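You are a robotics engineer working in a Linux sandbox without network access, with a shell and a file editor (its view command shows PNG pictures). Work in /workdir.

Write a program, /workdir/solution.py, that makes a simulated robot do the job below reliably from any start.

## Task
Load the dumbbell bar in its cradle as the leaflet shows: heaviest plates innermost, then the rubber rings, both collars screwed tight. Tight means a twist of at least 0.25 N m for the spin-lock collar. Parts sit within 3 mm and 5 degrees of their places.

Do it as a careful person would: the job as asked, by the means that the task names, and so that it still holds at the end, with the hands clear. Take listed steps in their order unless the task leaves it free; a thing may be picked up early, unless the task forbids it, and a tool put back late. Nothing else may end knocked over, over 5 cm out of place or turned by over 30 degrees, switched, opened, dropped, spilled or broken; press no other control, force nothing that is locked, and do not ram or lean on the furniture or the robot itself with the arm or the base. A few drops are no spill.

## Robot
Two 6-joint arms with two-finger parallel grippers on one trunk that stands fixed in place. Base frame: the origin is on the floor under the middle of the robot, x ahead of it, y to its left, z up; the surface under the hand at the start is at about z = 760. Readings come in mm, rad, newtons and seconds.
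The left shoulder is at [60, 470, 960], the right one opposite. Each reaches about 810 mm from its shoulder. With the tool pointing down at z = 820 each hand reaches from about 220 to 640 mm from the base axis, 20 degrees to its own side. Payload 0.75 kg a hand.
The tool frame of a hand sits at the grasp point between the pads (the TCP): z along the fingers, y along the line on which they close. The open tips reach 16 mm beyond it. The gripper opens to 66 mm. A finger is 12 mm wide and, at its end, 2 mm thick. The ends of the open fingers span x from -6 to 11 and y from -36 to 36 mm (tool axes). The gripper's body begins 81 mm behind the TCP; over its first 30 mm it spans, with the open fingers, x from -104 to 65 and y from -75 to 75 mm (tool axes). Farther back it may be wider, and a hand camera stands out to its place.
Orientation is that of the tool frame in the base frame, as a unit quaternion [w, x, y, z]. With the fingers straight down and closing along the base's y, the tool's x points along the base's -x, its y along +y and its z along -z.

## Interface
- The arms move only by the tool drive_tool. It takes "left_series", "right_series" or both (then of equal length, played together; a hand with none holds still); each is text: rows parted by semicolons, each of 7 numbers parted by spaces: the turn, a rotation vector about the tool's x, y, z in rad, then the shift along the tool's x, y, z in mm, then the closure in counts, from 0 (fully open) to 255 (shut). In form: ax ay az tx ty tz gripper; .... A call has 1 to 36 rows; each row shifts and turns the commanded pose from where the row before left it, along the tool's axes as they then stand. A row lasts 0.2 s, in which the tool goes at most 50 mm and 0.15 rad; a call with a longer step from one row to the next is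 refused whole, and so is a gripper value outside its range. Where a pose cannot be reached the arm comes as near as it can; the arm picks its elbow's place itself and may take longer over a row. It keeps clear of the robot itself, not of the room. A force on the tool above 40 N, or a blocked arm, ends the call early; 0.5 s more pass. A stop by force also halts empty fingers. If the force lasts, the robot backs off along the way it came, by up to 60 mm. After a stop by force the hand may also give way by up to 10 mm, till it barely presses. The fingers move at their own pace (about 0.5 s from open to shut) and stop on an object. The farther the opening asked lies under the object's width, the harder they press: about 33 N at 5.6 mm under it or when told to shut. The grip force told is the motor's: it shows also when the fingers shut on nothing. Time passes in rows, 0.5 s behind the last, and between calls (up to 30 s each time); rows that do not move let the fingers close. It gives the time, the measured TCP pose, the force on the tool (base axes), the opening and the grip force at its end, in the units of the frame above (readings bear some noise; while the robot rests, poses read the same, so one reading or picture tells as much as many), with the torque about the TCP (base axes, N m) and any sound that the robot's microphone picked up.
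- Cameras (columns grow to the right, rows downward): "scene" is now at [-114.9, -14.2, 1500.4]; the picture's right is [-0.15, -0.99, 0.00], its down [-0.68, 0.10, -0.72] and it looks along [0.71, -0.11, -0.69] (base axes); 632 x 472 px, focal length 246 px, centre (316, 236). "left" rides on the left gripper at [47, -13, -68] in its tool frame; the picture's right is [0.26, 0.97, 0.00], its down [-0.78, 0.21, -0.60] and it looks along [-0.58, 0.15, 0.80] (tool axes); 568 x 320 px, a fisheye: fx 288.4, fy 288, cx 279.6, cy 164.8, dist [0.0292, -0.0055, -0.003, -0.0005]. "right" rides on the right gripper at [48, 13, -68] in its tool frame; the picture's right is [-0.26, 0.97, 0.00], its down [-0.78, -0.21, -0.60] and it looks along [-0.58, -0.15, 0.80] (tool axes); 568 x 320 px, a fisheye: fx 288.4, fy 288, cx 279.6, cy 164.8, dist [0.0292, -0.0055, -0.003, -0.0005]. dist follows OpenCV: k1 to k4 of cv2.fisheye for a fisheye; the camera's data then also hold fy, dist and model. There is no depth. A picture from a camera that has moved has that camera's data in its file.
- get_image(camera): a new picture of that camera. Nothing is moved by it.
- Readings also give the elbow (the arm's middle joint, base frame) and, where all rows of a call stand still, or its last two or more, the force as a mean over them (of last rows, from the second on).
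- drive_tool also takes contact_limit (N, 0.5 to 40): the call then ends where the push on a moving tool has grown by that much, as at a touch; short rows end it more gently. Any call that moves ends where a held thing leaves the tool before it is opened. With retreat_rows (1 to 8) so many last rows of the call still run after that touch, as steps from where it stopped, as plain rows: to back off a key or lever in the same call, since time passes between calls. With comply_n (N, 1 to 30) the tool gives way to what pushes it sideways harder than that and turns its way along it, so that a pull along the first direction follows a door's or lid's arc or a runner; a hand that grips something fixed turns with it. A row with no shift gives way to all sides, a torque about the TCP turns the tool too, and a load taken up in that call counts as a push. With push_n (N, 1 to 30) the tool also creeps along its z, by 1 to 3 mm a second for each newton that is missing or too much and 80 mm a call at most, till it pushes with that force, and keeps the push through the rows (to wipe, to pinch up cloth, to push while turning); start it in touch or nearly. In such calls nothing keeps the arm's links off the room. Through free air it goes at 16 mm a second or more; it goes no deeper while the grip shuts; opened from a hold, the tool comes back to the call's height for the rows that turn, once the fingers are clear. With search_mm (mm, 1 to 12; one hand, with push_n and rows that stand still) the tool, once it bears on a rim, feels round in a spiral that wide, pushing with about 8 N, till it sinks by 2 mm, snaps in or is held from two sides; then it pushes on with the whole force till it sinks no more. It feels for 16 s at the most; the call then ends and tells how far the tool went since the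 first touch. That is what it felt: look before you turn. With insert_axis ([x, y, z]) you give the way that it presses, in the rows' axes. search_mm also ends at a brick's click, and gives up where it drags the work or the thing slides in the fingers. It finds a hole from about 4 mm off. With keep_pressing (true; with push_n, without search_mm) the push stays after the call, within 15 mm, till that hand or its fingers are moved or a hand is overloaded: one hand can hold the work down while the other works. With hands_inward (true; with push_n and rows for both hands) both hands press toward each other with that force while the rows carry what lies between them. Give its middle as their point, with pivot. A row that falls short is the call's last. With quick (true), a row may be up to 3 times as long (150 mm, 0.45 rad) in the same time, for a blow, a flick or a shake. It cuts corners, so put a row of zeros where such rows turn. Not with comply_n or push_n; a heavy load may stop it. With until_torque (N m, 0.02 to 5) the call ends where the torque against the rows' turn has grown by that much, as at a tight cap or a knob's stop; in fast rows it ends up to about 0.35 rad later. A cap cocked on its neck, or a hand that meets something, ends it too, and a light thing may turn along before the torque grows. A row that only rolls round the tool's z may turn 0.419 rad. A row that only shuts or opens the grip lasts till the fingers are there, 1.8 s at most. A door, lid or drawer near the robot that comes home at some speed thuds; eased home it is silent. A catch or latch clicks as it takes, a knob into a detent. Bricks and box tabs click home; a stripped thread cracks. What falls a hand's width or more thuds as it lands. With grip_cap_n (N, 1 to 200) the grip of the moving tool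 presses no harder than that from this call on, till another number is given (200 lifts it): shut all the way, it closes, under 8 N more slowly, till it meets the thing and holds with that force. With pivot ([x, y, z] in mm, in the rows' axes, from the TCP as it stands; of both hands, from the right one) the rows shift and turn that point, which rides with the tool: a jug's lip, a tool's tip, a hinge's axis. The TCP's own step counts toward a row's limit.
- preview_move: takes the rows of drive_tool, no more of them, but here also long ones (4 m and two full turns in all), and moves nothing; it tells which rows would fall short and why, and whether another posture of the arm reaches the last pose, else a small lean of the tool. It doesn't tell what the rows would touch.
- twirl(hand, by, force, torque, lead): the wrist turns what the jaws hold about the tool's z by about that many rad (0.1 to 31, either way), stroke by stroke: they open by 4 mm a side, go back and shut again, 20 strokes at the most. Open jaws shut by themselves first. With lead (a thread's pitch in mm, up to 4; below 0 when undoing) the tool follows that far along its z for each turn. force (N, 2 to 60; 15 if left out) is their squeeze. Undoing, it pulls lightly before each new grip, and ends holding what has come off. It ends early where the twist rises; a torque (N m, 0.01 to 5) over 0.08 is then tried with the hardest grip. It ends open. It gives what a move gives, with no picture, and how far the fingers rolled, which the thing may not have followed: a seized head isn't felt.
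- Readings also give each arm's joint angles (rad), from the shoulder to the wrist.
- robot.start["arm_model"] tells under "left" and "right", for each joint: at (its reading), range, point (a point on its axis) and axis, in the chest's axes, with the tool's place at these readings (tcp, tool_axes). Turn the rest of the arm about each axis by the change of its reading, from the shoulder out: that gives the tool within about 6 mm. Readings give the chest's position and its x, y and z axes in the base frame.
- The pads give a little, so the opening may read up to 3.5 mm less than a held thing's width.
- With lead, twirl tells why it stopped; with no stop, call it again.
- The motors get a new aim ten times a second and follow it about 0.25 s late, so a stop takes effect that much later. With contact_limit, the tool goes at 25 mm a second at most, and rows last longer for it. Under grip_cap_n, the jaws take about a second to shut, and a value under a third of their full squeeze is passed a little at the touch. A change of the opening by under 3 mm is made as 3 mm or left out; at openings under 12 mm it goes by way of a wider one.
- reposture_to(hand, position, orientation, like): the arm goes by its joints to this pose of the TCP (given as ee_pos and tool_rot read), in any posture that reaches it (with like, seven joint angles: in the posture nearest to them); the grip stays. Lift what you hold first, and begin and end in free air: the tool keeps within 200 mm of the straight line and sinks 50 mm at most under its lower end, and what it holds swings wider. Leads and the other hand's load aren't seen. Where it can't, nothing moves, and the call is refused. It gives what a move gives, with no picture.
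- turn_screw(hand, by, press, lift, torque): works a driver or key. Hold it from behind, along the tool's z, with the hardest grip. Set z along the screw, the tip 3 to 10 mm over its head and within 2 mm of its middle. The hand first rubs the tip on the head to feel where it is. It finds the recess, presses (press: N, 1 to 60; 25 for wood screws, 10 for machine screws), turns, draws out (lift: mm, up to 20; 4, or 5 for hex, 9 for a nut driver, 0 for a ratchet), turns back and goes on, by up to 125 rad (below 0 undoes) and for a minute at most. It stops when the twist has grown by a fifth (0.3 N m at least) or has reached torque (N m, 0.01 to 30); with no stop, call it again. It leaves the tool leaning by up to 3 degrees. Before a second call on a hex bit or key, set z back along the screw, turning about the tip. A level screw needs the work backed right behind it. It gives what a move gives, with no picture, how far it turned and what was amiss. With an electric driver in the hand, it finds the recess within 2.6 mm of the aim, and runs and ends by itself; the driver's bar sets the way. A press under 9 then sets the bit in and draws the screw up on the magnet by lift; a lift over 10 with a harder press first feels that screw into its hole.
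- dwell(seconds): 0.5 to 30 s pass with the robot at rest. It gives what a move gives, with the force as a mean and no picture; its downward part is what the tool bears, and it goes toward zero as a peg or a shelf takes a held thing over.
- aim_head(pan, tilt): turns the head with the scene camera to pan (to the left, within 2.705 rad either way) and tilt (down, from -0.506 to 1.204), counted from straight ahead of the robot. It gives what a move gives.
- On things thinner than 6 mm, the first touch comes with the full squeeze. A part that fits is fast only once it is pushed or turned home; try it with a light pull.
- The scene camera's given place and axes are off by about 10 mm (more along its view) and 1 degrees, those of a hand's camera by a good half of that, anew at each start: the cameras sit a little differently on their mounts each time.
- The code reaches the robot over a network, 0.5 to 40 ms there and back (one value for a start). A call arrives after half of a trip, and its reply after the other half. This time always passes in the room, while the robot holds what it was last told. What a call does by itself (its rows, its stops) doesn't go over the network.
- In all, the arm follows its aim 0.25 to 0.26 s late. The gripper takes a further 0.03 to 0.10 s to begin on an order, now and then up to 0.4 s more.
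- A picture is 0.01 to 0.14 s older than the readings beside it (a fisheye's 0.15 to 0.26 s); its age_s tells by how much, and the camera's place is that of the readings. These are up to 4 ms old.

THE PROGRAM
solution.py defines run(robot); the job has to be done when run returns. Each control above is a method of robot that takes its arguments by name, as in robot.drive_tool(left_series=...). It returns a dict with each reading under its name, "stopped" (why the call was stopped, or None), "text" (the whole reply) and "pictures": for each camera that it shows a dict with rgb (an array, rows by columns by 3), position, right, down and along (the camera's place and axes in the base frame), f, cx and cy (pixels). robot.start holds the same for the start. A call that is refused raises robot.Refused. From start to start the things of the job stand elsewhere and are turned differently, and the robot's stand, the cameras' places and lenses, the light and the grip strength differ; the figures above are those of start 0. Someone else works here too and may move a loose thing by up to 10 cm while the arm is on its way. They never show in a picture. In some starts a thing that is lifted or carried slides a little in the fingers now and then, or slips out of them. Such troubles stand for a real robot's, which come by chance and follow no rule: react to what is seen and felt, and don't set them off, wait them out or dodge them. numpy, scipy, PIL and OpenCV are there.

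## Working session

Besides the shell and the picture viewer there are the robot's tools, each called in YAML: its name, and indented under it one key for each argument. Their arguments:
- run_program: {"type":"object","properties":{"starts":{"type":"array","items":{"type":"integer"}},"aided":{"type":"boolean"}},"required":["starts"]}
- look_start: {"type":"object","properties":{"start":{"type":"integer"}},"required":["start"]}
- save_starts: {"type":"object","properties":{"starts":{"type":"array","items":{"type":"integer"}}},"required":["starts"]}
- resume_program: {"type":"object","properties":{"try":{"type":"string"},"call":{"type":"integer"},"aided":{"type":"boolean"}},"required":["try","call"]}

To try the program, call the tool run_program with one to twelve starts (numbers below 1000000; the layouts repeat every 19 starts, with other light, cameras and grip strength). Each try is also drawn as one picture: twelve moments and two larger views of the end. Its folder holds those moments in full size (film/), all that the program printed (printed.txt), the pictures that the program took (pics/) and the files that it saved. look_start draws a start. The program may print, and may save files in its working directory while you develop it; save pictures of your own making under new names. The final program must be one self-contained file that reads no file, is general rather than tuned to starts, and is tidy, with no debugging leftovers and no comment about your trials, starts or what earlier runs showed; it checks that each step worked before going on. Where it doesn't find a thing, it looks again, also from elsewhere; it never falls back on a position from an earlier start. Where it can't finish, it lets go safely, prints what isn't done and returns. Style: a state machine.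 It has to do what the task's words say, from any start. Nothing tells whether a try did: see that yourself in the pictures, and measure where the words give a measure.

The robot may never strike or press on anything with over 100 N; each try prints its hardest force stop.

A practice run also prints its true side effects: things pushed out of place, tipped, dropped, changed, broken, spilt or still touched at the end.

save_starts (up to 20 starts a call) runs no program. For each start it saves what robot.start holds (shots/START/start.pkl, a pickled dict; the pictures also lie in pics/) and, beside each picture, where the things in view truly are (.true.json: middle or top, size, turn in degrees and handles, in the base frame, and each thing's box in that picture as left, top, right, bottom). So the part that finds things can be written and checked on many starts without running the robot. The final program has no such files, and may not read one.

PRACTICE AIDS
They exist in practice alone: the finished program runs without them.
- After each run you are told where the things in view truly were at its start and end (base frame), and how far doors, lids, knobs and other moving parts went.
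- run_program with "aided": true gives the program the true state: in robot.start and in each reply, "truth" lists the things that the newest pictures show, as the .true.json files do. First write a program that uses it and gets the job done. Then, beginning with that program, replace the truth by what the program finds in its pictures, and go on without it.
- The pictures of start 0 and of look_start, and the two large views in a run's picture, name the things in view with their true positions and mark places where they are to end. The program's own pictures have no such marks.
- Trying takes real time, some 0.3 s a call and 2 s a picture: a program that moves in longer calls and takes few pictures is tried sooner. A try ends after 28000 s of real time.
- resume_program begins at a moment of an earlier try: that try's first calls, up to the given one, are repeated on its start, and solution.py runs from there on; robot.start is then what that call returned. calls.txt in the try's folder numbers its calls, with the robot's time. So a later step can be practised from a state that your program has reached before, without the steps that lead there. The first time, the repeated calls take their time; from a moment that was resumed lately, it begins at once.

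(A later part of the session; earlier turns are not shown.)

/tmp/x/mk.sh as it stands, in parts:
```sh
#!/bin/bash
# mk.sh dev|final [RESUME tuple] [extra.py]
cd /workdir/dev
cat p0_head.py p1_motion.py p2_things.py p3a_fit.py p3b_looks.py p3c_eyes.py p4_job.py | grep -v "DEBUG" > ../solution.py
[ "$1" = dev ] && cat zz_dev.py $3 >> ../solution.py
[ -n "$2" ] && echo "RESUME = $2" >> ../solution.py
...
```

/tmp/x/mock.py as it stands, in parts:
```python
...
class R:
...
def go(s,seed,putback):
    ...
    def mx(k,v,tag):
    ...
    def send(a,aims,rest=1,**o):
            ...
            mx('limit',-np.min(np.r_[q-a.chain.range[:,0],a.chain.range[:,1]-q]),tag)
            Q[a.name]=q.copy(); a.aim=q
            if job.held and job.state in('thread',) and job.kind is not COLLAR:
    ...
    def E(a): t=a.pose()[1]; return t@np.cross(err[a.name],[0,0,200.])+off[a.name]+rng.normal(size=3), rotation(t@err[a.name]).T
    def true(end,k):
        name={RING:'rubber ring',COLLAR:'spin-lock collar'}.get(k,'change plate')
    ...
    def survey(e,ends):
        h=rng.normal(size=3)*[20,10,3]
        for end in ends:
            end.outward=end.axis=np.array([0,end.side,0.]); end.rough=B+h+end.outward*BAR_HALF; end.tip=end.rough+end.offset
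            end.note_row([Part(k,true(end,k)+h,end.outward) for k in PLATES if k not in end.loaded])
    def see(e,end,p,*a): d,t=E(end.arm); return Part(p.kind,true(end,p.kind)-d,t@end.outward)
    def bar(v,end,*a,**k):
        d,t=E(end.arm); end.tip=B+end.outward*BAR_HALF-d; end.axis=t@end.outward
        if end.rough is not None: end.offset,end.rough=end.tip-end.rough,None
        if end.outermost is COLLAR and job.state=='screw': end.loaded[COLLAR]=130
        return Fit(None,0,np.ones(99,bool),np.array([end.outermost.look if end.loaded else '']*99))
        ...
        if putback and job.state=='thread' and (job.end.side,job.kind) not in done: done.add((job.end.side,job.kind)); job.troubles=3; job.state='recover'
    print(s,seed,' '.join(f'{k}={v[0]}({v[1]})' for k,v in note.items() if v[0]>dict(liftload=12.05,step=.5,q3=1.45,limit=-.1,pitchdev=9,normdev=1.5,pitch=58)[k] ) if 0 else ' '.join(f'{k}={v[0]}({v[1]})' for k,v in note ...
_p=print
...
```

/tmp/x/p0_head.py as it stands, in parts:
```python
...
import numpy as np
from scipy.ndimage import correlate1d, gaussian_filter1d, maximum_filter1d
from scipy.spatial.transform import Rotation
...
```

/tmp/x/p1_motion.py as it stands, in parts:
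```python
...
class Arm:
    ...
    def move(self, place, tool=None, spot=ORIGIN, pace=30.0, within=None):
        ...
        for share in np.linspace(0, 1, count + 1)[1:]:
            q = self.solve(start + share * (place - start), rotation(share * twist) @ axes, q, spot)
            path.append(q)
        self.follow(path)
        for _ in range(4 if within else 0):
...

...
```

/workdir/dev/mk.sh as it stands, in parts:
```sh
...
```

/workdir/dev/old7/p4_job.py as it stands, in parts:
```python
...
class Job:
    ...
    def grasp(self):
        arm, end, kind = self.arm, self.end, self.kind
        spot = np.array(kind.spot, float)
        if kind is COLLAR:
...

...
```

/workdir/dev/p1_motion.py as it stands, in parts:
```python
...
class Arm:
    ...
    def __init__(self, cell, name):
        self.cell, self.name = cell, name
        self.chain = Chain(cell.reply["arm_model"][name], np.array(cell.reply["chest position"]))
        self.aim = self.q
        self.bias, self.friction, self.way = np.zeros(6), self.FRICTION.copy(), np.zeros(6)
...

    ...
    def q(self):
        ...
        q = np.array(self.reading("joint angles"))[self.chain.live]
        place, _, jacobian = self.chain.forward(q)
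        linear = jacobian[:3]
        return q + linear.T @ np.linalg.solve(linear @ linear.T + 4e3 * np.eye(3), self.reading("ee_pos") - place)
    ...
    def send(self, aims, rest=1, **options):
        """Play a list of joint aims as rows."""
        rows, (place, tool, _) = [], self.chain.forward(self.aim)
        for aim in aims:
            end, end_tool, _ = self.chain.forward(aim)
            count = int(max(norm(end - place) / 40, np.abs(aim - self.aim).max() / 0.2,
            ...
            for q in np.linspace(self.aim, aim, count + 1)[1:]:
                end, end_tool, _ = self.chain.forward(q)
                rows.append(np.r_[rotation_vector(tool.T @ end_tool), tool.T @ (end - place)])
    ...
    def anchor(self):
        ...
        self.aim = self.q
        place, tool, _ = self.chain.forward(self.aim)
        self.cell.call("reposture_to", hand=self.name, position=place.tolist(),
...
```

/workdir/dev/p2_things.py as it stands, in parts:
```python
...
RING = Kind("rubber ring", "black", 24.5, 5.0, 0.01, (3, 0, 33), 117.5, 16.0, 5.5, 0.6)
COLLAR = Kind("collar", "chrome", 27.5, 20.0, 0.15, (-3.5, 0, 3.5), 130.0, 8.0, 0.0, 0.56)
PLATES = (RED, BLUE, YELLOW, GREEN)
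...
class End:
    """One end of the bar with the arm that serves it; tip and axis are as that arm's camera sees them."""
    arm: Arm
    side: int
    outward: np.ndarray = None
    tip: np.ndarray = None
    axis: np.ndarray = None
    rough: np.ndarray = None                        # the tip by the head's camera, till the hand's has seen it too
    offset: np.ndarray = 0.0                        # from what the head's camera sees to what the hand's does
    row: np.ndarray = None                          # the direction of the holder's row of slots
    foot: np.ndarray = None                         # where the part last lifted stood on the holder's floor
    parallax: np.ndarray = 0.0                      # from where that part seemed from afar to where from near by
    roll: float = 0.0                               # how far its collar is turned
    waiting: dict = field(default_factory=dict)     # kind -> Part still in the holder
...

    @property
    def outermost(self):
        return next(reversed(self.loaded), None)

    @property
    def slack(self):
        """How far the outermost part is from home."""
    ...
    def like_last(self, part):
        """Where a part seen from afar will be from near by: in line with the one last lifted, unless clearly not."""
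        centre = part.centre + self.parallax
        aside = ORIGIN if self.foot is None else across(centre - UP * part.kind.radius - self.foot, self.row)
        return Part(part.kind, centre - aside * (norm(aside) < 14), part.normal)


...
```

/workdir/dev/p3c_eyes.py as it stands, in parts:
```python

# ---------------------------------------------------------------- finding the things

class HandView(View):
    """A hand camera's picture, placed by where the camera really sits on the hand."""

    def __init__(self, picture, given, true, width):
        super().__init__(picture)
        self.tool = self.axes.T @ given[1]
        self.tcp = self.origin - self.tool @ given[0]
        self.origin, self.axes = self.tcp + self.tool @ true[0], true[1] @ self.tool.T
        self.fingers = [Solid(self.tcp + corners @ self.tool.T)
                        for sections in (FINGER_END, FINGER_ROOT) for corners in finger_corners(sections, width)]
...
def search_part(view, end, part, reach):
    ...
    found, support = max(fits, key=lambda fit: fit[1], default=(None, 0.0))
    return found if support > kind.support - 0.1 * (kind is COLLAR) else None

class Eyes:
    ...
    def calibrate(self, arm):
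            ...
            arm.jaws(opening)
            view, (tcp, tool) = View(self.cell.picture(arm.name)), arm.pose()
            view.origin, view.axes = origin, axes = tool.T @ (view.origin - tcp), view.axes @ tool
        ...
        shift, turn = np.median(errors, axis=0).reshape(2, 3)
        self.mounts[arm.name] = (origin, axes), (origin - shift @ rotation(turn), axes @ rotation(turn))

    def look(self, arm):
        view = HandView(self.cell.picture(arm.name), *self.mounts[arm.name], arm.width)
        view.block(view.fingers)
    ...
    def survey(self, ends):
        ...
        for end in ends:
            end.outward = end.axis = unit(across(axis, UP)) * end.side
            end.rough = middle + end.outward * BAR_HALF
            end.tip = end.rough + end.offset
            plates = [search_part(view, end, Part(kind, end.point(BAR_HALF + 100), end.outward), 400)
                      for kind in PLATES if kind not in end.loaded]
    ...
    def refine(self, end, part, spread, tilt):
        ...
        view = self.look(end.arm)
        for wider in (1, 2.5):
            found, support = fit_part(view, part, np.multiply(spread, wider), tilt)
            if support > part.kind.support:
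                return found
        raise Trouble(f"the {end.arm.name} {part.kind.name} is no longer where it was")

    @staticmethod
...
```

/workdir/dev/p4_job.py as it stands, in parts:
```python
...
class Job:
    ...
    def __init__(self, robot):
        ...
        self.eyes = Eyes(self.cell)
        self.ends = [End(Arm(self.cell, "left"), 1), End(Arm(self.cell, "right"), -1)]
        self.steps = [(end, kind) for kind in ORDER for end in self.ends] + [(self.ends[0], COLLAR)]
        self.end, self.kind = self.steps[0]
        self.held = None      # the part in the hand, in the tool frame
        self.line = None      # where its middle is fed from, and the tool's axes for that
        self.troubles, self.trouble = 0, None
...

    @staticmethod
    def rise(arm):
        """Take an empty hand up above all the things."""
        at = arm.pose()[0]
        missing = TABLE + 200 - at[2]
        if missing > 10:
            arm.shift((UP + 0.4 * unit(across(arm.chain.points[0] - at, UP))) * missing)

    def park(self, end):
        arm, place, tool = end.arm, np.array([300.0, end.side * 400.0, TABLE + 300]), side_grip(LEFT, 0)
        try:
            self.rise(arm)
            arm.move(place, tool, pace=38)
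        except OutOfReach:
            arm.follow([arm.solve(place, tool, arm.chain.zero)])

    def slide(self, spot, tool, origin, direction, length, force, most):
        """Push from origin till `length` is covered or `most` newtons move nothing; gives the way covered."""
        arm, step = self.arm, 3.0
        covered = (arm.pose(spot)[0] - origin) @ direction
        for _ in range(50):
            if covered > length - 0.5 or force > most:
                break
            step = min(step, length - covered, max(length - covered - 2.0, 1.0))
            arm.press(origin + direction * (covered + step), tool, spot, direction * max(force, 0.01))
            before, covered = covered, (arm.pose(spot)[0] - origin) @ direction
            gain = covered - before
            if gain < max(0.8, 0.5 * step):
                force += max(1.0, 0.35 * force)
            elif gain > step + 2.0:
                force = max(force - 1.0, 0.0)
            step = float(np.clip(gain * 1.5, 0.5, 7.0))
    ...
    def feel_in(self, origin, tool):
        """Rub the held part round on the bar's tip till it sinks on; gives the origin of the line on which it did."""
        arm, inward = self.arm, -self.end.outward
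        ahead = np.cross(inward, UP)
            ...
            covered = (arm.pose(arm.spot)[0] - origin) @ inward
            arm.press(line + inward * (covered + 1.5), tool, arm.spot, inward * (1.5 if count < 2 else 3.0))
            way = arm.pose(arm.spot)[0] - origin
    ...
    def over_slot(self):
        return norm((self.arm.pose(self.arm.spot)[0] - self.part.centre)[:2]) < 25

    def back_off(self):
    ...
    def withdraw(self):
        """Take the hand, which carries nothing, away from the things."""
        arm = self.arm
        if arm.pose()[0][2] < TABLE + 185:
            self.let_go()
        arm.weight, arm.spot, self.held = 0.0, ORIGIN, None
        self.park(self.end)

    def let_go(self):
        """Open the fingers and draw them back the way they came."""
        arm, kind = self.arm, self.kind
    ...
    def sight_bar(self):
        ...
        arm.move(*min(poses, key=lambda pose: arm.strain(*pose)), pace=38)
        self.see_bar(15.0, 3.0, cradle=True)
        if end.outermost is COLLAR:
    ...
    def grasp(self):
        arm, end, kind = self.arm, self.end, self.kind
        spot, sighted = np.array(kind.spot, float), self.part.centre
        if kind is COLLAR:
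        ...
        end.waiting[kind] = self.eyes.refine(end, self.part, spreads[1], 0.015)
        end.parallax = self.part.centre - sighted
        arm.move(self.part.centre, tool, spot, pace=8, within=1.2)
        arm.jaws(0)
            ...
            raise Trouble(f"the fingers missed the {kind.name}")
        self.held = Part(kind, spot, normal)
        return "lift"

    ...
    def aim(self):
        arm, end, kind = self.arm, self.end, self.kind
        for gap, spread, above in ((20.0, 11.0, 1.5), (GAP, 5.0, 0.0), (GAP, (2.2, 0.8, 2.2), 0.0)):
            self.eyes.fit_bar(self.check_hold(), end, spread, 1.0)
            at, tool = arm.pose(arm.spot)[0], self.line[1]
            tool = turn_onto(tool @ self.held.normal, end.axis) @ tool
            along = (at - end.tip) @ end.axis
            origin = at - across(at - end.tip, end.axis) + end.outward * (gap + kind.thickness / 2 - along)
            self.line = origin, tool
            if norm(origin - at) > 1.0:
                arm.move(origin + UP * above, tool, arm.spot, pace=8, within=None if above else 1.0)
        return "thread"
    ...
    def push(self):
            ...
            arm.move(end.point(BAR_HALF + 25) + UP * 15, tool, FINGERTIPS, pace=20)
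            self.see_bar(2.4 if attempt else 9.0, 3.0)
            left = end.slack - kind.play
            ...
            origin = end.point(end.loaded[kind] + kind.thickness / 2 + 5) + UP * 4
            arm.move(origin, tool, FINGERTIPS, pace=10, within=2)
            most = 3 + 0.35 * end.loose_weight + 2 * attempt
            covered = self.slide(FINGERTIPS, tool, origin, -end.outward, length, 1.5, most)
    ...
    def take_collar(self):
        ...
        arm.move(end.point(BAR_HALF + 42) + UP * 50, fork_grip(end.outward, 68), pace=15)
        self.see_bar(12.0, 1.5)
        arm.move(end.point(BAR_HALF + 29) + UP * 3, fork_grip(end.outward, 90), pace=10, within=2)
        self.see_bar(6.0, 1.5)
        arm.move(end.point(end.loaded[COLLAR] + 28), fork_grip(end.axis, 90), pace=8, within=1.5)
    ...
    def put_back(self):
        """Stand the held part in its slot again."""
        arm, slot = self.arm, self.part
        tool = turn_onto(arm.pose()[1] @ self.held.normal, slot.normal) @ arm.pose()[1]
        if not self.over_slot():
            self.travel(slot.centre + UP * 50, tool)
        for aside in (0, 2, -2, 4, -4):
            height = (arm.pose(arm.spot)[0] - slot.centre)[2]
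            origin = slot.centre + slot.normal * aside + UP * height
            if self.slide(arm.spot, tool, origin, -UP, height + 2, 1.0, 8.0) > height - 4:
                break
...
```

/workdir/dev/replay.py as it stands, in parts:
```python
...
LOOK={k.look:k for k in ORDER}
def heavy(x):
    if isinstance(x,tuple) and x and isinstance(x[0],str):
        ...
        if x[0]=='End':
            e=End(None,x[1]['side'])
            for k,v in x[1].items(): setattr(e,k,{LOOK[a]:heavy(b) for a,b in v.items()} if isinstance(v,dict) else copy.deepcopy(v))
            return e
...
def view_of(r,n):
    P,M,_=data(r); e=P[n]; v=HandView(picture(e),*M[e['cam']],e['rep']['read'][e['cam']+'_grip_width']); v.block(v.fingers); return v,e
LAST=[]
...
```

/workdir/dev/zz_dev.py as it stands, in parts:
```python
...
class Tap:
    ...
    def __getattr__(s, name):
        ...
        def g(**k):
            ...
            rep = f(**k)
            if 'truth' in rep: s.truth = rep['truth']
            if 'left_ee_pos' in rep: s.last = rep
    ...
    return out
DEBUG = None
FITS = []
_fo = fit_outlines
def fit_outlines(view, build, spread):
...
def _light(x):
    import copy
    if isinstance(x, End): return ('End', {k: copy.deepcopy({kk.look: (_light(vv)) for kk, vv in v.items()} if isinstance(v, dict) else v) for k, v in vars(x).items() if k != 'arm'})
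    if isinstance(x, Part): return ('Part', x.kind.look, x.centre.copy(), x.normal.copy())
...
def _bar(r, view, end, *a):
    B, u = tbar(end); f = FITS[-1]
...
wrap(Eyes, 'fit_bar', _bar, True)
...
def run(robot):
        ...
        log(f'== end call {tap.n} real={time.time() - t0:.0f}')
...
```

```bash
cd /workdir/dev; python3 - <<'E'
import re
def sub(f,a,b,n=1):
    s=open(f).read(); assert s.count(a)>=1,(f,a); 
    if n==1: assert s.count(a)==1,(f,a,s.count(a))
    open(f,'w').write(s.replace(a,b))
f='p1_motion.py'
sub(f,'''        self.chain = Chain(cell.reply["arm_model"][name], np.array(cell.reply["chest position"]))
''','''        model, chest = cell.reply["arm_model"][name], np.array(cell.reply["chest position"])
        self.nominal = Chain(model, chest)      # as the robot reckons
        self.chain = Chain(model, chest)        # as corrected by sight
''')
sub(f,'''        place, _, jacobian = self.chain.forward(q)
        linear''','''        place, _, jacobian = self.nominal.forward(q)
        linear''')
sub(f,"[], self.chain.forward(self.aim)","[], self.nominal.forward(self.aim)")
sub(f,"end, end_tool, _ = self.chain.forward(aim)","end, end_tool, _ = self.nominal.forward(aim)")
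sub(f,"end, end_tool, _ = self.chain.forward(q)","end, end_tool, _ = self.nominal.forward(q)")
sub(f,"place, tool, _ = self.chain.forward(self.aim)","place, tool, _ = self.nominal.forward(self.aim)")
open(f,'a').write('''

class Alignment:
    """Learns how far an arm's joints are misread, from how the bar's tip seems to move with the arm's posture.

    It is a Kalman filter over the six joint errors, the tip's place and the bar's heading.
    """

    NOISE = np.diag([2.5, 2.5, 2.5, 0.015, 0.015]) ** 2       # of a sighting's place, slope and heading
    DRIFT = np.diag([0.5, 0.5, 0.05, 0.002]) ** 2             # of the bar's place and heading between sightings

    def __init__(self, arm):
        self.arm, self.tip, self.outward = arm, None, None
        self.spread = np.diag(np.r_[np.radians([1.0, 0.5, 0.7, 2.5, 1.3, 2.0]), np.zeros(4)]) ** 2

    def restart(self, tip, outward):
        """Forget where the bar was, for a rough new place."""
        self.tip, self.outward = tip, outward
        self.spread = block_diag(self.spread[:6, :6], np.diag([15.0, 15.0, 2.0, 0.02]) ** 2)

    def model(self, point):
        """How a sighting at that point differs from the bar per unit of each error."""
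        tcp, tool = self.arm.pose()
        jacobian = self.arm.chain.forward(self.arm.q, tool.T @ (point - tcp))[2]
        turning = np.cross(self.outward, [UP, np.cross(UP, self.outward)]) @ jacobian[3:]
        return np.hstack([np.vstack([jacobian[:3], turning]), -np.eye(5)[:, [0, 1, 2, 4]]])

    def doubt(self):
        """How far off the tip may seem in the arm's present posture."""
        model = self.model(self.tip)[:3]
        return np.sqrt(np.diag(model @ self.spread @ model.T))

    def sight(self, tip, axis):
        """Take in a sighting and correct the arm's model; gives the sighted tip by the corrected model."""
        (tcp, tool), model, noise = self.arm.pose(), self.model(tip), self.NOISE
        surprise = np.r_[self.tip - tip, -axis @ UP, -axis @ np.cross(UP, self.outward)]
        self.spread[6:, 6:] += self.DRIFT
        if surprise @ np.linalg.solve(model @ self.spread @ model.T + noise, surprise) > 22:
            self.spread[6:, 6:] += np.diag(surprise[[0, 1, 2, 4]] * [1, 1, 0, 1]) ** 2      # the bar may have moved
            noise = 4 * noise
        gain = self.spread @ model.T @ np.linalg.inv(model @ self.spread @ model.T + noise)
        self.spread -= gain @ model @ self.spread
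        step = gain @ surprise
        self.arm.chain.zero = self.arm.chain.zero - step[:6]
        self.tip, self.outward = self.tip + step[6:9], rotation(UP * step[9]) @ self.outward
        return self.arm.pose(tool.T @ (tip - tcp))[0]
''')
sub('p0_head.py',"from scipy.ndimage","from scipy.linalg import block_diag\nfrom scipy.ndimage")
f='p2_things.py'
sub(f,'''    """One end of the bar with the arm that serves it; tip and axis are as that arm's camera sees them."""
    arm: Arm
    side: int
    outward: np.ndarray = None
    tip: np.ndarray = None
    axis: np.ndarray = None
    rough: np.ndarray = None                        # the tip by the head's camera, till the hand's has seen it too
    offset: np.ndarray = 0.0                        # from what the head's camera sees to what the hand's does
''','''    """One end of the bar with the arm that serves it."""
    arm: Arm
    side: int
    alignment: Alignment
    tip: np.ndarray = None                          # as last seen
''')
sub(f,'''    parallax: np.ndarray = 0.0                      # from where that part seemed from afar to where from near by
''','')
sub(f,'''    @property
    def outermost(self):''','''    @property
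    def outward(self):
        return self.alignment.outward

    @property
    def outermost(self):''')
sub(f,'''        """Where a part seen from afar will be from near by: in line with the one last lifted, unless clearly not."""
        centre = part.centre + self.parallax
        aside = ORIGIN if self.foot is None else across(centre - UP * part.kind.radius - self.foot, self.row)
        return Part(part.kind, centre - aside * (norm(aside) < 14), part.normal)
''','''        """A part seen from afar, put in line with the one last lifted unless it clearly is not."""
        aside = ORIGIN if self.foot is None else across(part.centre - UP * part.kind.radius - self.foot, self.row)
        return Part(part.kind, part.centre - aside * (norm(aside) < 14), part.normal)
''')
sub(f,"8.0, 0.0, 0.56)","8.0, 0.0, 0.38)")
f='p3c_eyes.py'
sub(f,'''    def __init__(self, picture, given, true, width):
        super().__init__(picture)
        self.tool = self.axes.T @ given[1]
        self.tcp = self.origin - self.tool @ given[0]
        self.origin, self.axes = self.tcp + self.tool @ true[0], true[1] @ self.tool.T
''','''    def __init__(self, picture, pose, mount, width):
        super().__init__(picture)
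        self.tcp, self.tool = pose
        self.origin, self.axes = self.tcp + self.tool @ mount[0], mount[1] @ self.tool.T
''')
sub(f,"support > kind.support - 0.1 * (kind is COLLAR)","support > max(kind.support, 0.46)")
sub(f,"view, (tcp, tool) = View(self.cell.picture(arm.name)), arm.pose()","view, (tcp, tool, _) = View(self.cell.picture(arm.name)), arm.nominal.forward(arm.q)")
sub(f,"= (origin, axes), (origin - shift @ rotation(turn), axes @ rotation(turn))","= origin - shift @ rotation(turn), axes @ rotation(turn)")
sub(f,"HandView(self.cell.picture(arm.name), *self.mounts[arm.name], arm.width)","HandView(self.cell.picture(arm.name), arm.pose(), self.mounts[arm.name], arm.width)")
sub(f,'''            end.outward = end.axis = unit(across(axis, UP)) * end.side
            end.rough = middle + end.outward * BAR_HALF
            end.tip = end.rough + end.offset
''','''            outward = unit(across(axis, UP)) * end.side
            end.tip = across(middle, UP) + UP * BAR_HEIGHT + outward * BAR_HALF
            end.alignment.restart(end.tip, outward)
''')
sub(f,'''        for wider in (1, 2.5):
            found, support = fit_part(view, part, np.multiply(spread, wider), tilt)
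            if support > part.kind.support:
                return found
        raise Trouble(f"the {end.arm.name} {part.kind.name} is no longer where it was")
''','''        found, support = fit_part(view, part, spread, tilt)
        if support < SURE:
            other, better = fit_part(view, part, np.multiply(spread, 2.5), 1.5 * tilt)
            found, support = (other, better) if better > support + 0.05 else (found, support)
        if support < part.kind.support:
            raise Trouble(f"the {end.arm.name} {part.kind.name} is no longer where it was")
        return found
''')
sub(f,'''# ---------------------------------------------------------------- finding the things

''','''# ---------------------------------------------------------------- finding the things

SURE = 0.62               # with less support for a fit, a wider search is tried as well


''')
s=open(f).read(); i=s.index("    @staticmethod\n    def fit_bar")
s=s[:i]+'''    @staticmethod
    def fit_bar(view, end, spread, slack, cradle=False):
        """Fit one end of the bar; each gap in its load may have changed by about `slack`."""
        def pose(values):
            distances = np.array(list(end.loaded.values())) + np.cumsum(values[7:])
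            return *displaced(end.tip, end.outward, values), dict(zip(end.loaded, distances))

        def attempt(shift, roll):
            def build(values):
                tip, axis, loaded = pose(values)
                shapes = bar_shapes(view, tip, axis, loaded, values[5], roll + values[6])
                return shapes + (cradle_shapes(view, tip - axis * BAR_HALF, axis) if cradle else [])

            tilt = min(0.005 * shift.max(), 0.05)
            fit = fit_outlines(view, build, [*shift, tilt, tilt, 0.3, 0.1, *[slack] * len(end.loaded)])
            fit.values[6] += roll
            return fit

        spread = np.broadcast_to(spread, 3)
        fit = attempt(spread, end.roll)
        if fit.support() < SURE:
            wide = attempt(2.3 * spread, end.roll)
            fit, spread = (wide, 2.3 * spread) if wide.support() > SURE else (fit, spread)
        if COLLAR in end.loaded and fit.support(COLLAR.look) < 0.55:
            fit = max(fit, *(attempt(spread, end.roll + turn) for turn in (-0.35, 0.35)), key=lambda one: one.merit)
        if fit.support() < 0.5:
            raise Trouble(f"the {end.arm.name} end of the bar is not where it was")
        tip, axis, end.loaded = pose(fit.values)
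        end.tip, end.roll = end.alignment.sight(tip, axis), fit.values[6]
        return fit
'''
open(f,'w').write(s)
f='p4_job.py'
sub(f,"end.axis","end.outward",0)
sub(f,'''        self.ends = [End(Arm(self.cell, "left"), 1), End(Arm(self.cell, "right"), -1)]
''','''        arms = Arm(self.cell, "left"), Arm(self.cell, "right")
        self.ends = [End(arm, side, Alignment(arm)) for arm, side in zip(arms, (1, -1))]
''')
sub(f,'''        self.line = None ''','''        self.slot = None      # the joints at which it was taken
        self.line = None ''')
sub(f,'''        return norm((self.arm.pose(self.arm.spot)[0] - self.part.centre)[:2]) < 25
''','''        return norm((self.arm.pose()[0] - self.arm.chain.forward(self.slot)[0])[:2]) < 25
''')
sub(f,"spot, sighted = np.array(kind.spot, float), self.part.centre","spot = np.array(kind.spot, float)")
sub(f,"        end.parallax = self.part.centre - sighted\n","")
sub(f,"        self.held = Part(kind, spot, normal)\n","        self.held, self.slot = Part(kind, spot, normal), arm.q\n")
sub(f,'''        arm, slot = self.arm, self.part
        tool = turn_onto(arm.pose()[1] @ self.held.normal, slot.normal) @ arm.pose()[1]
        if not self.over_slot():
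            self.travel(slot.centre + UP * 50, tool)
        for aside in (0, 2, -2, 4, -4):
            height = (arm.pose(arm.spot)[0] - slot.centre)[2]
            origin = slot.centre + slot.normal * aside + UP * height
''','''        arm = self.arm
        centre, tool, _ = arm.chain.forward(self.slot, np.array(self.kind.spot, float))
        if not self.over_slot():
            self.travel(centre + UP * 50, tool)
        for aside in (0, 2, -2, 4, -4):
            height = (arm.pose(arm.spot)[0] - centre)[2]
            origin = centre + self.end.row * aside + UP * height
''')
sub(f,"self.see_bar(15.0, 3.0, cradle=True)","self.see_bar(np.maximum(end.alignment.doubt(), 7.0), 3.0, cradle=True)")
sub(f,'''        for gap, spread, above in ((20.0, 11.0, 1.5), (GAP, 5.0, 0.0), (GAP, (2.2, 0.8, 2.2), 0.0)):
''','''        first = 4.0 + end.alignment.doubt()
        for gap, spread, above in ((20.0, first, 1.5), (GAP, 4.0, 0.0), (GAP, (2.2, 0.8, 2.2), 0.0)):
''')
sub(f,"self.see_bar(2.4 if attempt else 9.0, 3.0)","self.see_bar(2.4 if attempt else 5.0, 3.0)")
sub(f,"self.see_bar(12.0, 1.5)","self.see_bar(6.0, 1.5)")
sub(f,"""within=2)
        self.see_bar(6.0, 1.5)""","""within=2)
        self.see_bar(4.0, 1.5)""")
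sub(f,"inward * (1.5 if count < 2 else 3.0))","inward * (1.5 if count < 2 else 2.7 + count / 9))")
sub(f,"tool, length = fork_grip(end.outward, 45), 5 + left + extra","length = 5 + left + extra")
f='zz_dev.py'
sub(f,"ax {end.axis * 57}","ax {end.outward * 57} dq {(end.arm.nominal.zero - end.arm.chain.zero) * 57}")
sub(f,"for k, v in vars(x).items() if k != 'arm'})","for k, v in [*vars(x).items(), ('outward', x.outward)] if k not in ('arm', 'alignment')})")
sub(f,"            if 'truth' in rep: s.truth","            if name == 'get_image' and k['camera'] != 'scene': POSES[s.n] = JOB.ends[k['camera'] == 'right'].arm.pose()\n            if 'truth' in rep: s.truth")
sub(f,"DEBUG = None\n","DEBUG = None\nPOSES = {}\n")
sub(f,"pickle.dump(VIS, open('vis.pkl', 'wb'));","pickle.dump(POSES, open('poses.pkl', 'wb')); pickle.dump(VIS, open('vis.pkl', 'wb'));")
f='replay.py'
sub(f,"e=End(None,x[1]['side'])","e=End(None,x[1]['side'],Fake(x[1].get('axis',x[1]['outward'])))")
sub(f,"for k,v in x[1].items(): setattr(","for k,v in x[1].items(): k=='outward' or setattr(")
sub(f,"def heavy(x):","class Fake:\n    def __init__(s,o): s.outward=o\n    def sight(s,t,a): return t\ndef heavy(x):")
sub(f,"""P,M,_=data(r); e=P[n]; v=HandView(picture(e),*M[e['cam']],e['rep']['read'][e['cam']+'_grip_width']); v.block(v.fingers); return v,e""",
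"""P,M,_=data(r); e=P[n]; m=M[e['cam']]; f=rundir(r)+'/poses.pkl'
    if os.path.exists(f): pose=pickle.load(open(f,'rb'))[n]
    else: pose=tool_pose(e['rep']['read'],e['cam']); m=m[1]
    v=HandView(picture(e),pose,m,e['rep']['read'][e['cam']+'_grip_width']); v.block(v.fingers); return v,e""")
E
grep -n "outward" p4_job.py | grep -n "turn_onto\|along\|origin = at"; ./mk.sh dev
```

```text
7:274:            tool = turn_onto(tool @ self.held.normal, end.outward) @ tool
8:275:            along = (at - end.tip) @ end.outward
9:276:            origin = at - across(at - end.tip, end.outward) + end.outward * (gap + kind.thickness / 2 - along)
```

```bash
cd /workdir/dev; export OMP_NUM_THREADS=1 OPENBLAS_NUM_THREADS=1; python3 - <<'E'
def sub(f,a,b,n=1):
    s=open(f).read(); assert s.count(a)==1,(f,a,s.count(a))
    open(f,'w').write(s.replace(a,b))
f='p4_job.py'
sub(f,'''            at, tool = arm.pose(arm.spot)[0], self.line[1]
            tool = turn_onto(tool @ self.held.normal, end.outward) @ tool
            along = (at - end.tip) @ end.outward
            origin = at - across(at - end.tip, end.outward) + end.outward * (gap + kind.thickness / 2 - along)
            self.line = origin, tool
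            if norm(origin - at) > 1.0:
''','''            tool = turn_onto(self.line[1] @ self.held.normal, end.outward) @ self.line[1]
            origin = end.point(BAR_HALF + gap + kind.thickness / 2)
            self.line = origin, tool
            if norm(origin - arm.pose(arm.spot)[0]) > 1.0:
''')
f='mock.py'
s=open(f).read()
a=s.index("    err={h:"); b=s.index("    def true(")
s=s[:a]+'''    err={h:rng.normal(size=6)*np.radians([1,.5,.7,2.5,1.3,2]) for h in('left','right')}
    def seen(a,p,u):
        t,Rt,_=a.nominal.forward(a.q+err[a.name]); t2,R2=a.pose(); return t2+R2@Rt.T@(p-t)+rng.normal(size=3),unit(R2@Rt.T@u+rng.normal(size=3)*0.008)
'''+s[b:]
sub_=lambda s,a,b: (s.replace(a,b) if s.count(a)==1 else 1/0)
s=sub_(s,"end.outward=end.axis=np.array([0,end.side,0.]); end.rough=B+h+end.outward*BAR_HALF; end.tip=end.rough+end.offset","u=np.array([0,end.side,0.]); end.tip=B+h*[1,1,0]+u*BAR_HALF; end.alignment.restart(end.tip,unit(u+[rng.normal()*0.013,0,0]))")
s=sub_(s,"h=rng.normal(size=3)*[20,10,3]","h=rng.normal(size=3)*[11,11,3]")
s=sub_(s,"d,t=E(end.arm); return Part(p.kind,true(end,p.kind)-d,t@end.outward)","return Part(p.kind,*seen(end.arm,true(end,p.kind),LEFT*end.side))")
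s=sub_(s,"""        d,t=E(end.arm); end.tip=B+end.outward*BAR_HALF-d; end.axis=t@end.outward
        if end.rough is not None: end.offset,end.rough=end.tip-end.rough,None
""","""        p,u=seen(end.arm,B+LEFT*end.side*BAR_HALF,LEFT*end.side); mx('surprise',np.abs((p-end.tip)/np.maximum(a[0],2)).max(),job.state+job.kind.look); end.tip=end.alignment.sight(p,u)
""")
s=sub_(s,"'-q2':-.45}","'-q2':-.45,'surprise':0}")
s=sub_(s,"    print(s,seed,","    print('dq',[np.abs(err[e.arm.name]-e.arm.nominal.zero+e.arm.chain.zero).max().round(3) for e in job.ends],s,seed,")
open(f,'w').write(s)
E
./mk.sh dev; time python3 mock.py 0 1 0 1 11 13 17; python3 mock.py 1 1 0 11 13
```

```text
dq [np.float64(0.004), np.float64(0.009)] 0 0 surprise=1.63(screwchrome)
dq [np.float64(0.004), np.float64(0.005)] 1 100 surprise=1.69(screwchrome)
dq [np.float64(0.003), np.float64(0.002)] 11 1100 -q2=-0.4(r:carry:blue) surprise=1.66(take_collarchrome) pitchdev=12.97(r:thread:blue)
dq [np.float64(0.005), np.float64(0.024)] 13 1300 surprise=2.07(sight_barred)
dq [np.float64(0.012), np.float64(0.014)] 17 1700 surprise=2.17(aimblue)
dq [np.float64(0.002), np.float64(0.009)] 0 0 liftload=12.2(r:put_back:red) step=0.86(l:put_back:red) surprise=1.72(aimchrome)
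dq [np.float64(0.003), np.float64(0.004)] 11 1100 liftload=12.16(r:put_back:yellow) step=0.76(r:put_back:yellow) -q2=-0.27(r:put_back:blue) surprise=1.93(pushblack) pitchdev=13.1(r:thread:blue)
dq [np.float64(0.006), np.float64(0.022)] 13 1300 surprise=2.1(sight_barred)
real	0m19.821s
user	0m19.683s
sys	0m0.060s
```

```bash
cd /workdir/dev; export OMP_NUM_THREADS=1 OPENBLAS_NUM_THREADS=1; sed -e "s/            Q\[a.name\]=q.copy(); a.aim=q/            (job.state=='put_back' and job.kind is RED and a.name=='left') and print(q*57,a.chain.forward(q,a.spot)[0],round(a.shoulder_load(q),1)); Q[a.name]=q.copy(); a.aim=q/" mock.py > /tmp/m.py; python3 /tmp/m.py 1 1 0 | head -50
```

```text
[ 34.6  26.7  82.  -15.6  53.9  41.3] [517.  200.6 869.3] 13.2
[ 34.   26.7  77.4 -13.1  59.9  38.4] [517.  200.6 889.9] 13.3
[ 33.6  26.7  73.1 -11.4  65.2  36.5] [517.  200.6 910.4] 13.4
[ 33.4  26.7  69.  -10.4  70.   35.1] [517.  200.6 931. ] 13.4
[32.8 26.7 68.2 -6.8 75.4 33.4] [495.9 204.7 931. ] 13.2
[32.2 26.7 67.9 -3.6 80.4 32.1] [474.8 208.8 931. ] 13.0
[31.7 26.7 68.1 -0.6 85.  31.1] [453.6 212.9 931. ] 12.9
[31.2 26.7 68.6  2.3 89.2 30.3] [432.5 217.1 931. ] 12.6
[30.7 26.7 69.6  5.1 93.  29.7] [411.4 221.2 931. ] 12.4
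[30.2 26.7 71.1  7.8 96.4 29.1] [390.3 225.3 931. ] 12.2
[29.8 26.7 72.9 10.5 99.5 28.6] [369.2 229.4 931. ] 12.0
[ 54.6  -8.  122.2 -38.1  50.3  75. ] [348.  233.6 931. ] 8.4
[ 54.6  -6.5 124.  -39.9  47.7  77.8] [348.  233.6 914.8] 8.4
[ 54.6  -4.9 125.7 -42.   45.2  80.8] [348.  233.6 898.7] 8.4
[ 54.6  -3.  127.2 -44.5  42.7  84.2] [348.  233.6 882.5] 8.4
[ 54.6  -2.6 127.5 -45.   42.3  84.9] [348.  233.6 879.5] 8.4
[ 54.6  -2.1 127.9 -45.7  41.6  85.9] [348.  233.6 875. ] 8.4
[ 54.6  -1.2 128.5 -46.9  40.6  87.5] [348.  233.6 868.3] 8.4
[ 54.6  -0.3 129.  -48.2  39.6  89.2] [348.  233.6 861.3] 8.4
[ 54.6   0.7 129.5 -49.6  38.6  91. ] [348.  233.6 854.3] 8.4
[ 54.6   1.7 130.  -51.1  37.7  92.9] [348.  233.6 847.3] 8.4
[ 54.6   2.7 130.5 -52.7  36.8  94.8] [348.  233.6 840.3] 8.4
[ 54.6   3.8 130.9 -54.3  35.9  96.9] [348.  233.6 833.3] 8.4
[ 54.6   4.  131.  -54.6  35.7  97.2] [348.  233.6 832.3] 8.4
[ 54.6   4.1 131.  -54.8  35.6  97.5] [348.  233.6 831.3] 8.4
[ 54.6   4.2 131.  -55.   35.5  97.7] [348.  233.6 830.5] 8.4
[ 54.6   4.2 131.  -55.   35.5  97.7] [339.8 233.5 873.6] 4.9
[ 56.    1.6 131.3 -52.2  37.7  95.5] [331.3 233.4 885.8] 4.8
[ 57.4  -0.9 131.4 -49.7  40.1  93.5] [322.8 233.4 897.9] 4.7
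[ 58.9  -3.3 131.3 -47.5  42.6  91.8] [314.3 233.3 910.1] 4.7
[ 60.5  -5.7 131.1 -45.4  45.2  90.3] [305.7 233.3 922.2] 4.6
[ 62.1  -7.9 130.7 -43.7  48.   89.1] [297.2 233.2 934.4] 4.5
[ 63.7 -10.  130.2 -42.1  50.9  88.1] [288.7 233.2 946.5] 4.5
[ 64.1 -12.4 129.6 -40.6  53.3  85.9] [285.  237.1 960. ] 4.4
dq [np.float64(0.002), np.float64(0.009)] 0 0 liftload=12.2(r:put_back:red) step=0.86(l:put_back:red) surprise=1.72(aimchrome)
```

```bash
cd /workdir/dev; export OMP_NUM_THREADS=1 OPENBLAS_NUM_THREADS=1; cat sl.py; python3 sl.py 028 | cut -c1-200;  python3 sl.py 030 | cut -c1-200
```

```text
import sys,glob,os; sys.path.insert(0,'/workdir/dev')
from data import *
import numpy as np
from scipy.spatial.transform import Rotation
np.set_printoptions(precision=0,suppress=True)
SZ={'1 kg plate':128,'0.75 kg plate':113,'0.5 kg plate':93,'0.25 kg plate':68,'rubber ring':49,'collar':55}
for d in sorted(glob.glob('/workdir/runs/'+sys.argv[1]+'*')):
    if not os.path.exists(d+'/log.pkl'): continue
    L=pickle.load(open(d+'/log.pkl','rb')); last=None; ev=[]; lifts=0; tl=0
    for e in L:
        R=e['rep']
        if 'left_ee_pos' not in R or 'truth' not in R or ' ' not in e['tag']: continue
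        st,kind=e['tag'].split(' ',1)
        if kind not in SZ: continue
        if st not in('grasp','lift','carry','aim','put_back'): last=None; continue
        h='left' if 'left_series' in e['args'] else 'right' if 'right_series' in e['args'] else None
        if not h: continue
        p=np.array(R[h+'_ee_pos']); c=[np.array(t['centre']) for t in R['truth'] if t['name'] in('change plate','rubber ring','spin-lock collar') and abs(t['size'][0]-SZ[kind])<2]
        if not c: continue
        c=min(c,key=lambda c:np.linalg.norm(c-p)); M=Rotation.from_quat(np.roll(R[h+'_tool_rot'],-1)).as_matrix(); rel=M.T@(c-p)
        if st=='grasp': last=rel; tl=R['time_s']; continue
        if last is not None and (np.linalg.norm((rel-last)[[0,2]])>(5 if st=='lift' else 9)): ev.append(f"#{e['n']} {h[0]} {e['tag']} dt={R['time_s']-tl:.1f} {rel-last} w={R[h+'_grip_width']} z={c[2]:.0f} {R['stopped'] or ''}"[:130])
        last=rel
    print(os.path.basename(d),len(L),*ev,sep='\n    ' if ev else ' ')
028_start0 1126
028_start1 1250
028_start11 1202
028_start13 1186
028_start14
    658
    #512 r put_back rubber ring dt=4.4 [ 3.  1. 26.] w=13.3 z=794 
    #513 r put_back rubber ring dt=5.9 [-1. -0. 49.] w=13.3 z=794 
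    #514 r put_back rubber ring dt=7.3 [-7. 16. 62.] w=13.3 z=794 
    #614 r put_back rubber ring dt=85.8 [ 13. -23.  68.] w=13.3 z=787 
    #615 r put_back rubber ring dt=87.2 [20. 28. 76.] w=13.3 z=787 
028_start17
    1235
    #464 r put_back 0.25 kg plate dt=32.8 [-0.  0. 58.] w=18.0 z=803 
    #465 r put_back 0.25 kg plate dt=34.2 [31. 34. 79.] w=18.0 z=803 
028_start2
    142
    #77 r carry 1 kg plate dt=7.5 [-40.  -2.  96.] w=0.0 z=825 stopped in row 5 (right hand): the held thing left the tool; the comman
    #104 r put_back 1 kg plate dt=7.8 [-20.   2. -15.] w=9.8 z=962 
    #115 r put_back 1 kg plate dt=16.3 [12. -2. 11.] w=9.8 z=929 
    #116 r put_back 1 kg plate dt=17.0 [-15.   3.  -9.] w=9.8 z=940 
    #118 r put_back 1 kg plate dt=18.8 [ 9. -2.  2.] w=9.8 z=849 stopped in row 1 (right hand): the force on the tool passed its limit
    #119 r put_back 1 kg plate dt=19.9 [15. -2. 12.] w=9.8 z=892 
    #120 r put_back 1 kg plate dt=21.3 [-30.   5. -20.] w=9.8 z=861 stopped in row 2 (right hand): the arm was blocked; the commanded 
    #121 r put_back 1 kg plate dt=22.3 [24. -3. 18.] w=9.8 z=885 
    #122 r put_back 1 kg plate dt=23.4 [-22.   4. -18.] w=9.8 z=855 stopped in row 2 (right hand): the arm was blocked; the commanded 
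    #123 r put_back 1 kg plate dt=24.4 [28. -6. 23.] w=9.8 z=877 
    #124 r put_back 1 kg plate dt=25.9 [-32.   6. -23.] w=9.8 z=868 stopped in row 2 (right hand): the arm was blocked; the commanded 
    #125 r put_back 1 kg plate dt=26.9 [13. -3.  9.] w=9.8 z=873 
028_start3
    1281
    #501 l put_back rubber ring dt=4.9 [14. -1. 20.] w=12.4 z=794 
    #502 l put_back rubber ring dt=6.4 [ 1. -0. 50.] w=12.4 z=794 
    #503 l put_back rubber ring dt=7.8 [ 26. -17.  69.] w=12.4 z=794 
028_start4 1101
028_start5 1132
028_start6
    1220
    #34 l carry 1 kg plate dt=5.4 [-9. -0. -0.] w=9.9 z=932 
028_start7 1142
030_start10 1240
030_start12
    1467
    #750 l lift collar dt=1.5 [10. -0. 14.] w=49.7 z=805 
    #762 l put_back collar dt=12.0 [-0.  1. 54.] w=65.6 z=796 
    #763 l put_back collar dt=13.6 [35. 34. 98.] w=65.6 z=796 
030_start14 1254
030_start15 810
030_start16
    590
    #60 l put_back 1 kg plate dt=38.0 [-3.  2. 87.] w=17.9 z=833 
    #488 l put_back 0.25 kg plate dt=37.2 [-0. -0. 60.] w=17.7 z=803 
    #489 l put_back 0.25 kg plate dt=38.5 [ 22. -20.  69.] w=17.7 z=803 
    #549 l put_back 0.25 kg plate dt=50.1 [-1. -2. 59.] w=17.7 z=803 
    #550 l put_back 0.25 kg plate dt=51.4 [ 25. -21.  71.] w=17.7 z=803 
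030_start18 1170
030_start2
    1237
    #187 r lift 0.75 kg plate dt=1.6 [24. -3. 27.] w=9.7 z=825 
    #197 r put_back 0.75 kg plate dt=11.1 [-6.  5. 73.] w=17.8 z=825 
030_start6
    1365
    #399 l lift 0.25 kg plate dt=1.6 [13. -1. 14.] w=9.9 z=807 
    #434 l put_back 0.25 kg plate dt=28.2 [ 0.  0. 60.] w=17.8 z=803 
    #435 l put_back 0.25 kg plate dt=29.5 [ 19. -24.  54.] w=17.8 z=803 
    #482 l put_back 0.25 kg plate dt=26.4 [ 1. -0. 59.] w=17.8 z=804 
    #483 l put_back 0.25 kg plate dt=27.8 [ 25. -30.  68.] w=17.8 z=804 
030_start8 1210
030_start9 1239
```

```bash
cd /workdir/dev; export OMP_NUM_THREADS=1 OPENBLAS_NUM_THREADS=1; python3 - <<'E'
def sub(f,a,b,n=1):
    s=open(f).read(); assert s.count(a)==1,(f,a,s.count(a))
    open(f,'w').write(s.replace(a,b))
sub('p1_motion.py','''            q = self.solve(start + share * (place - start), rotation(share * twist) @ axes, q, spot)
            path.append(q)
''','''            now = self.chain.forward(q)[1]
            turn = rotation_vector(rotation(share * twist) @ axes @ now.T)
            turn *= 0.3 / max(norm(turn), 0.3)      # a tool that has given way comes back by degrees
            q = self.solve(start + share * (place - start), rotation(turn) @ now, q, spot)
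            path.append(q)
''')
E
./mk.sh dev;  python3 mock.py 1 1 0 11 13 1; python3 mock.py 0 2 11 17
```

```text
dq [np.float64(0.002), np.float64(0.009)] 0 0 liftload=12.2(r:put_back:red) surprise=1.72(aimchrome)
dq [np.float64(0.003), np.float64(0.004)] 11 1100 liftload=12.16(r:put_back:yellow) step=0.58(r:put_back:yellow) -q2=-0.27(r:put_back:blue) surprise=1.93(pushblack) pitchdev=13.1(r:thread:blue)
dq [np.float64(0.006), np.float64(0.022)] 13 1300 surprise=2.1(sight_barred)
dq [np.float64(0.005), np.float64(0.004)] 1 100 liftload=12.19(r:put_back:red) step=1.09(r:put_back:red) surprise=1.64(take_collarchrome)
dq [np.float64(0.003), np.float64(0.002)] 11 1100 -q2=-0.4(r:carry:blue) surprise=1.66(take_collarchrome) pitchdev=12.97(r:thread:blue)
dq [np.float64(0.004), np.float64(0.01)] 11 1101 -q2=-0.44(r:carry:blue) surprise=1.64(screwchrome) pitchdev=11.06(r:thread:blue)
dq [np.float64(0.012), np.float64(0.014)] 17 1700 surprise=2.17(aimblue)
dq [np.float64(0.008), np.float64(0.017)] 17 1701 surprise=1.51(screwchrome)
```

```bash
cd /workdir/dev; export OMP_NUM_THREADS=1 OPENBLAS_NUM_THREADS=1; sed -e "s/            Q\[a.name\]=q.copy(); a.aim=q/            (job.state=='put_back' and job.kind is RED and a.name=='right') and print(q*57,a.chain.forward(q,a.spot)[0],round(a.shoulder_load(q),1)); Q[a.name]=q.copy(); a.aim=q/" mock.py > /tmp/m.py; python3 /tmp/m.py 1 1 1 | head -22
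```

```text
[ 45.1  31.8  72.  -17.6  60.2  52. ] [ 468.6 -114.8  869.5] 13.7
[ 44.5  31.8  67.7 -15.6  65.5  49.6] [ 468.6 -114.8  890. ] 13.8
[ 44.2  31.8  63.6 -14.3  70.2  48. ] [ 468.6 -114.8  910.5] 13.9
[ 44.   31.8  59.6 -13.7  74.5  46.9] [ 468.6 -114.8  931. ] 13.9
[43.2 31.8 58.9 -9.2 79.2 45.4] [ 448.5 -119.5  931. ] 13.8
[42.5 31.8 58.8 -5.1 83.5 44.2] [ 428.5 -124.2  931. ] 13.6
[41.8 31.8 59.1 -1.1 87.4 43.2] [ 408.4 -128.9  931. ] 13.4
[41.1 31.8 59.9  2.7 90.9 42.6] [ 388.4 -133.6  931. ] 13.2
[40.4 31.8 61.2  6.4 94.1 42.1] [ 368.3 -138.3  931. ] 13.0
[39.8 31.8 63.  10.1 97.  41.6] [ 348.3 -143.   931. ] 12.8
[39.2 31.8 65.2 13.8 99.5 41.2] [ 328.2 -147.7  931. ] 12.6
[ 38.7  31.8  67.9  17.3 101.6  40.7] [ 308.2 -152.4  931. ] 12.4
[ 38.8  31.8  68.6  17.1 100.7  40.5] [ 308.2 -152.4  926.6] 12.4
[38.9 31.8 69.3 16.9 99.8 40.3] [ 308.2 -152.4  922.2] 12.4
[38.9 31.8 70.  16.8 98.8 40. ] [ 308.2 -152.4  917.7] 12.4
[39.  31.8 70.8 16.6 97.9 39.8] [ 308.2 -152.4  913.3] 12.3
[39.  31.8 71.5 16.4 96.9 39.6] [ 308.2 -152.4  908.9] 12.3
[39.1 31.8 72.2 16.2 95.9 39.4] [ 308.2 -152.4  904.5] 12.3
[39.2 31.8 72.9 16.  94.9 39.2] [ 308.2 -152.4  900.1] 12.3
[39.3 31.8 73.6 15.8 93.9 39. ] [ 308.2 -152.4  895.7] 12.3
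[39.3 31.8 74.3 15.6 92.9 38.8] [ 308.2 -152.4  891.3] 12.3
[39.4 31.8 75.  15.4 91.9 38.6] [ 308.2 -152.4  886.8] 12.2
```

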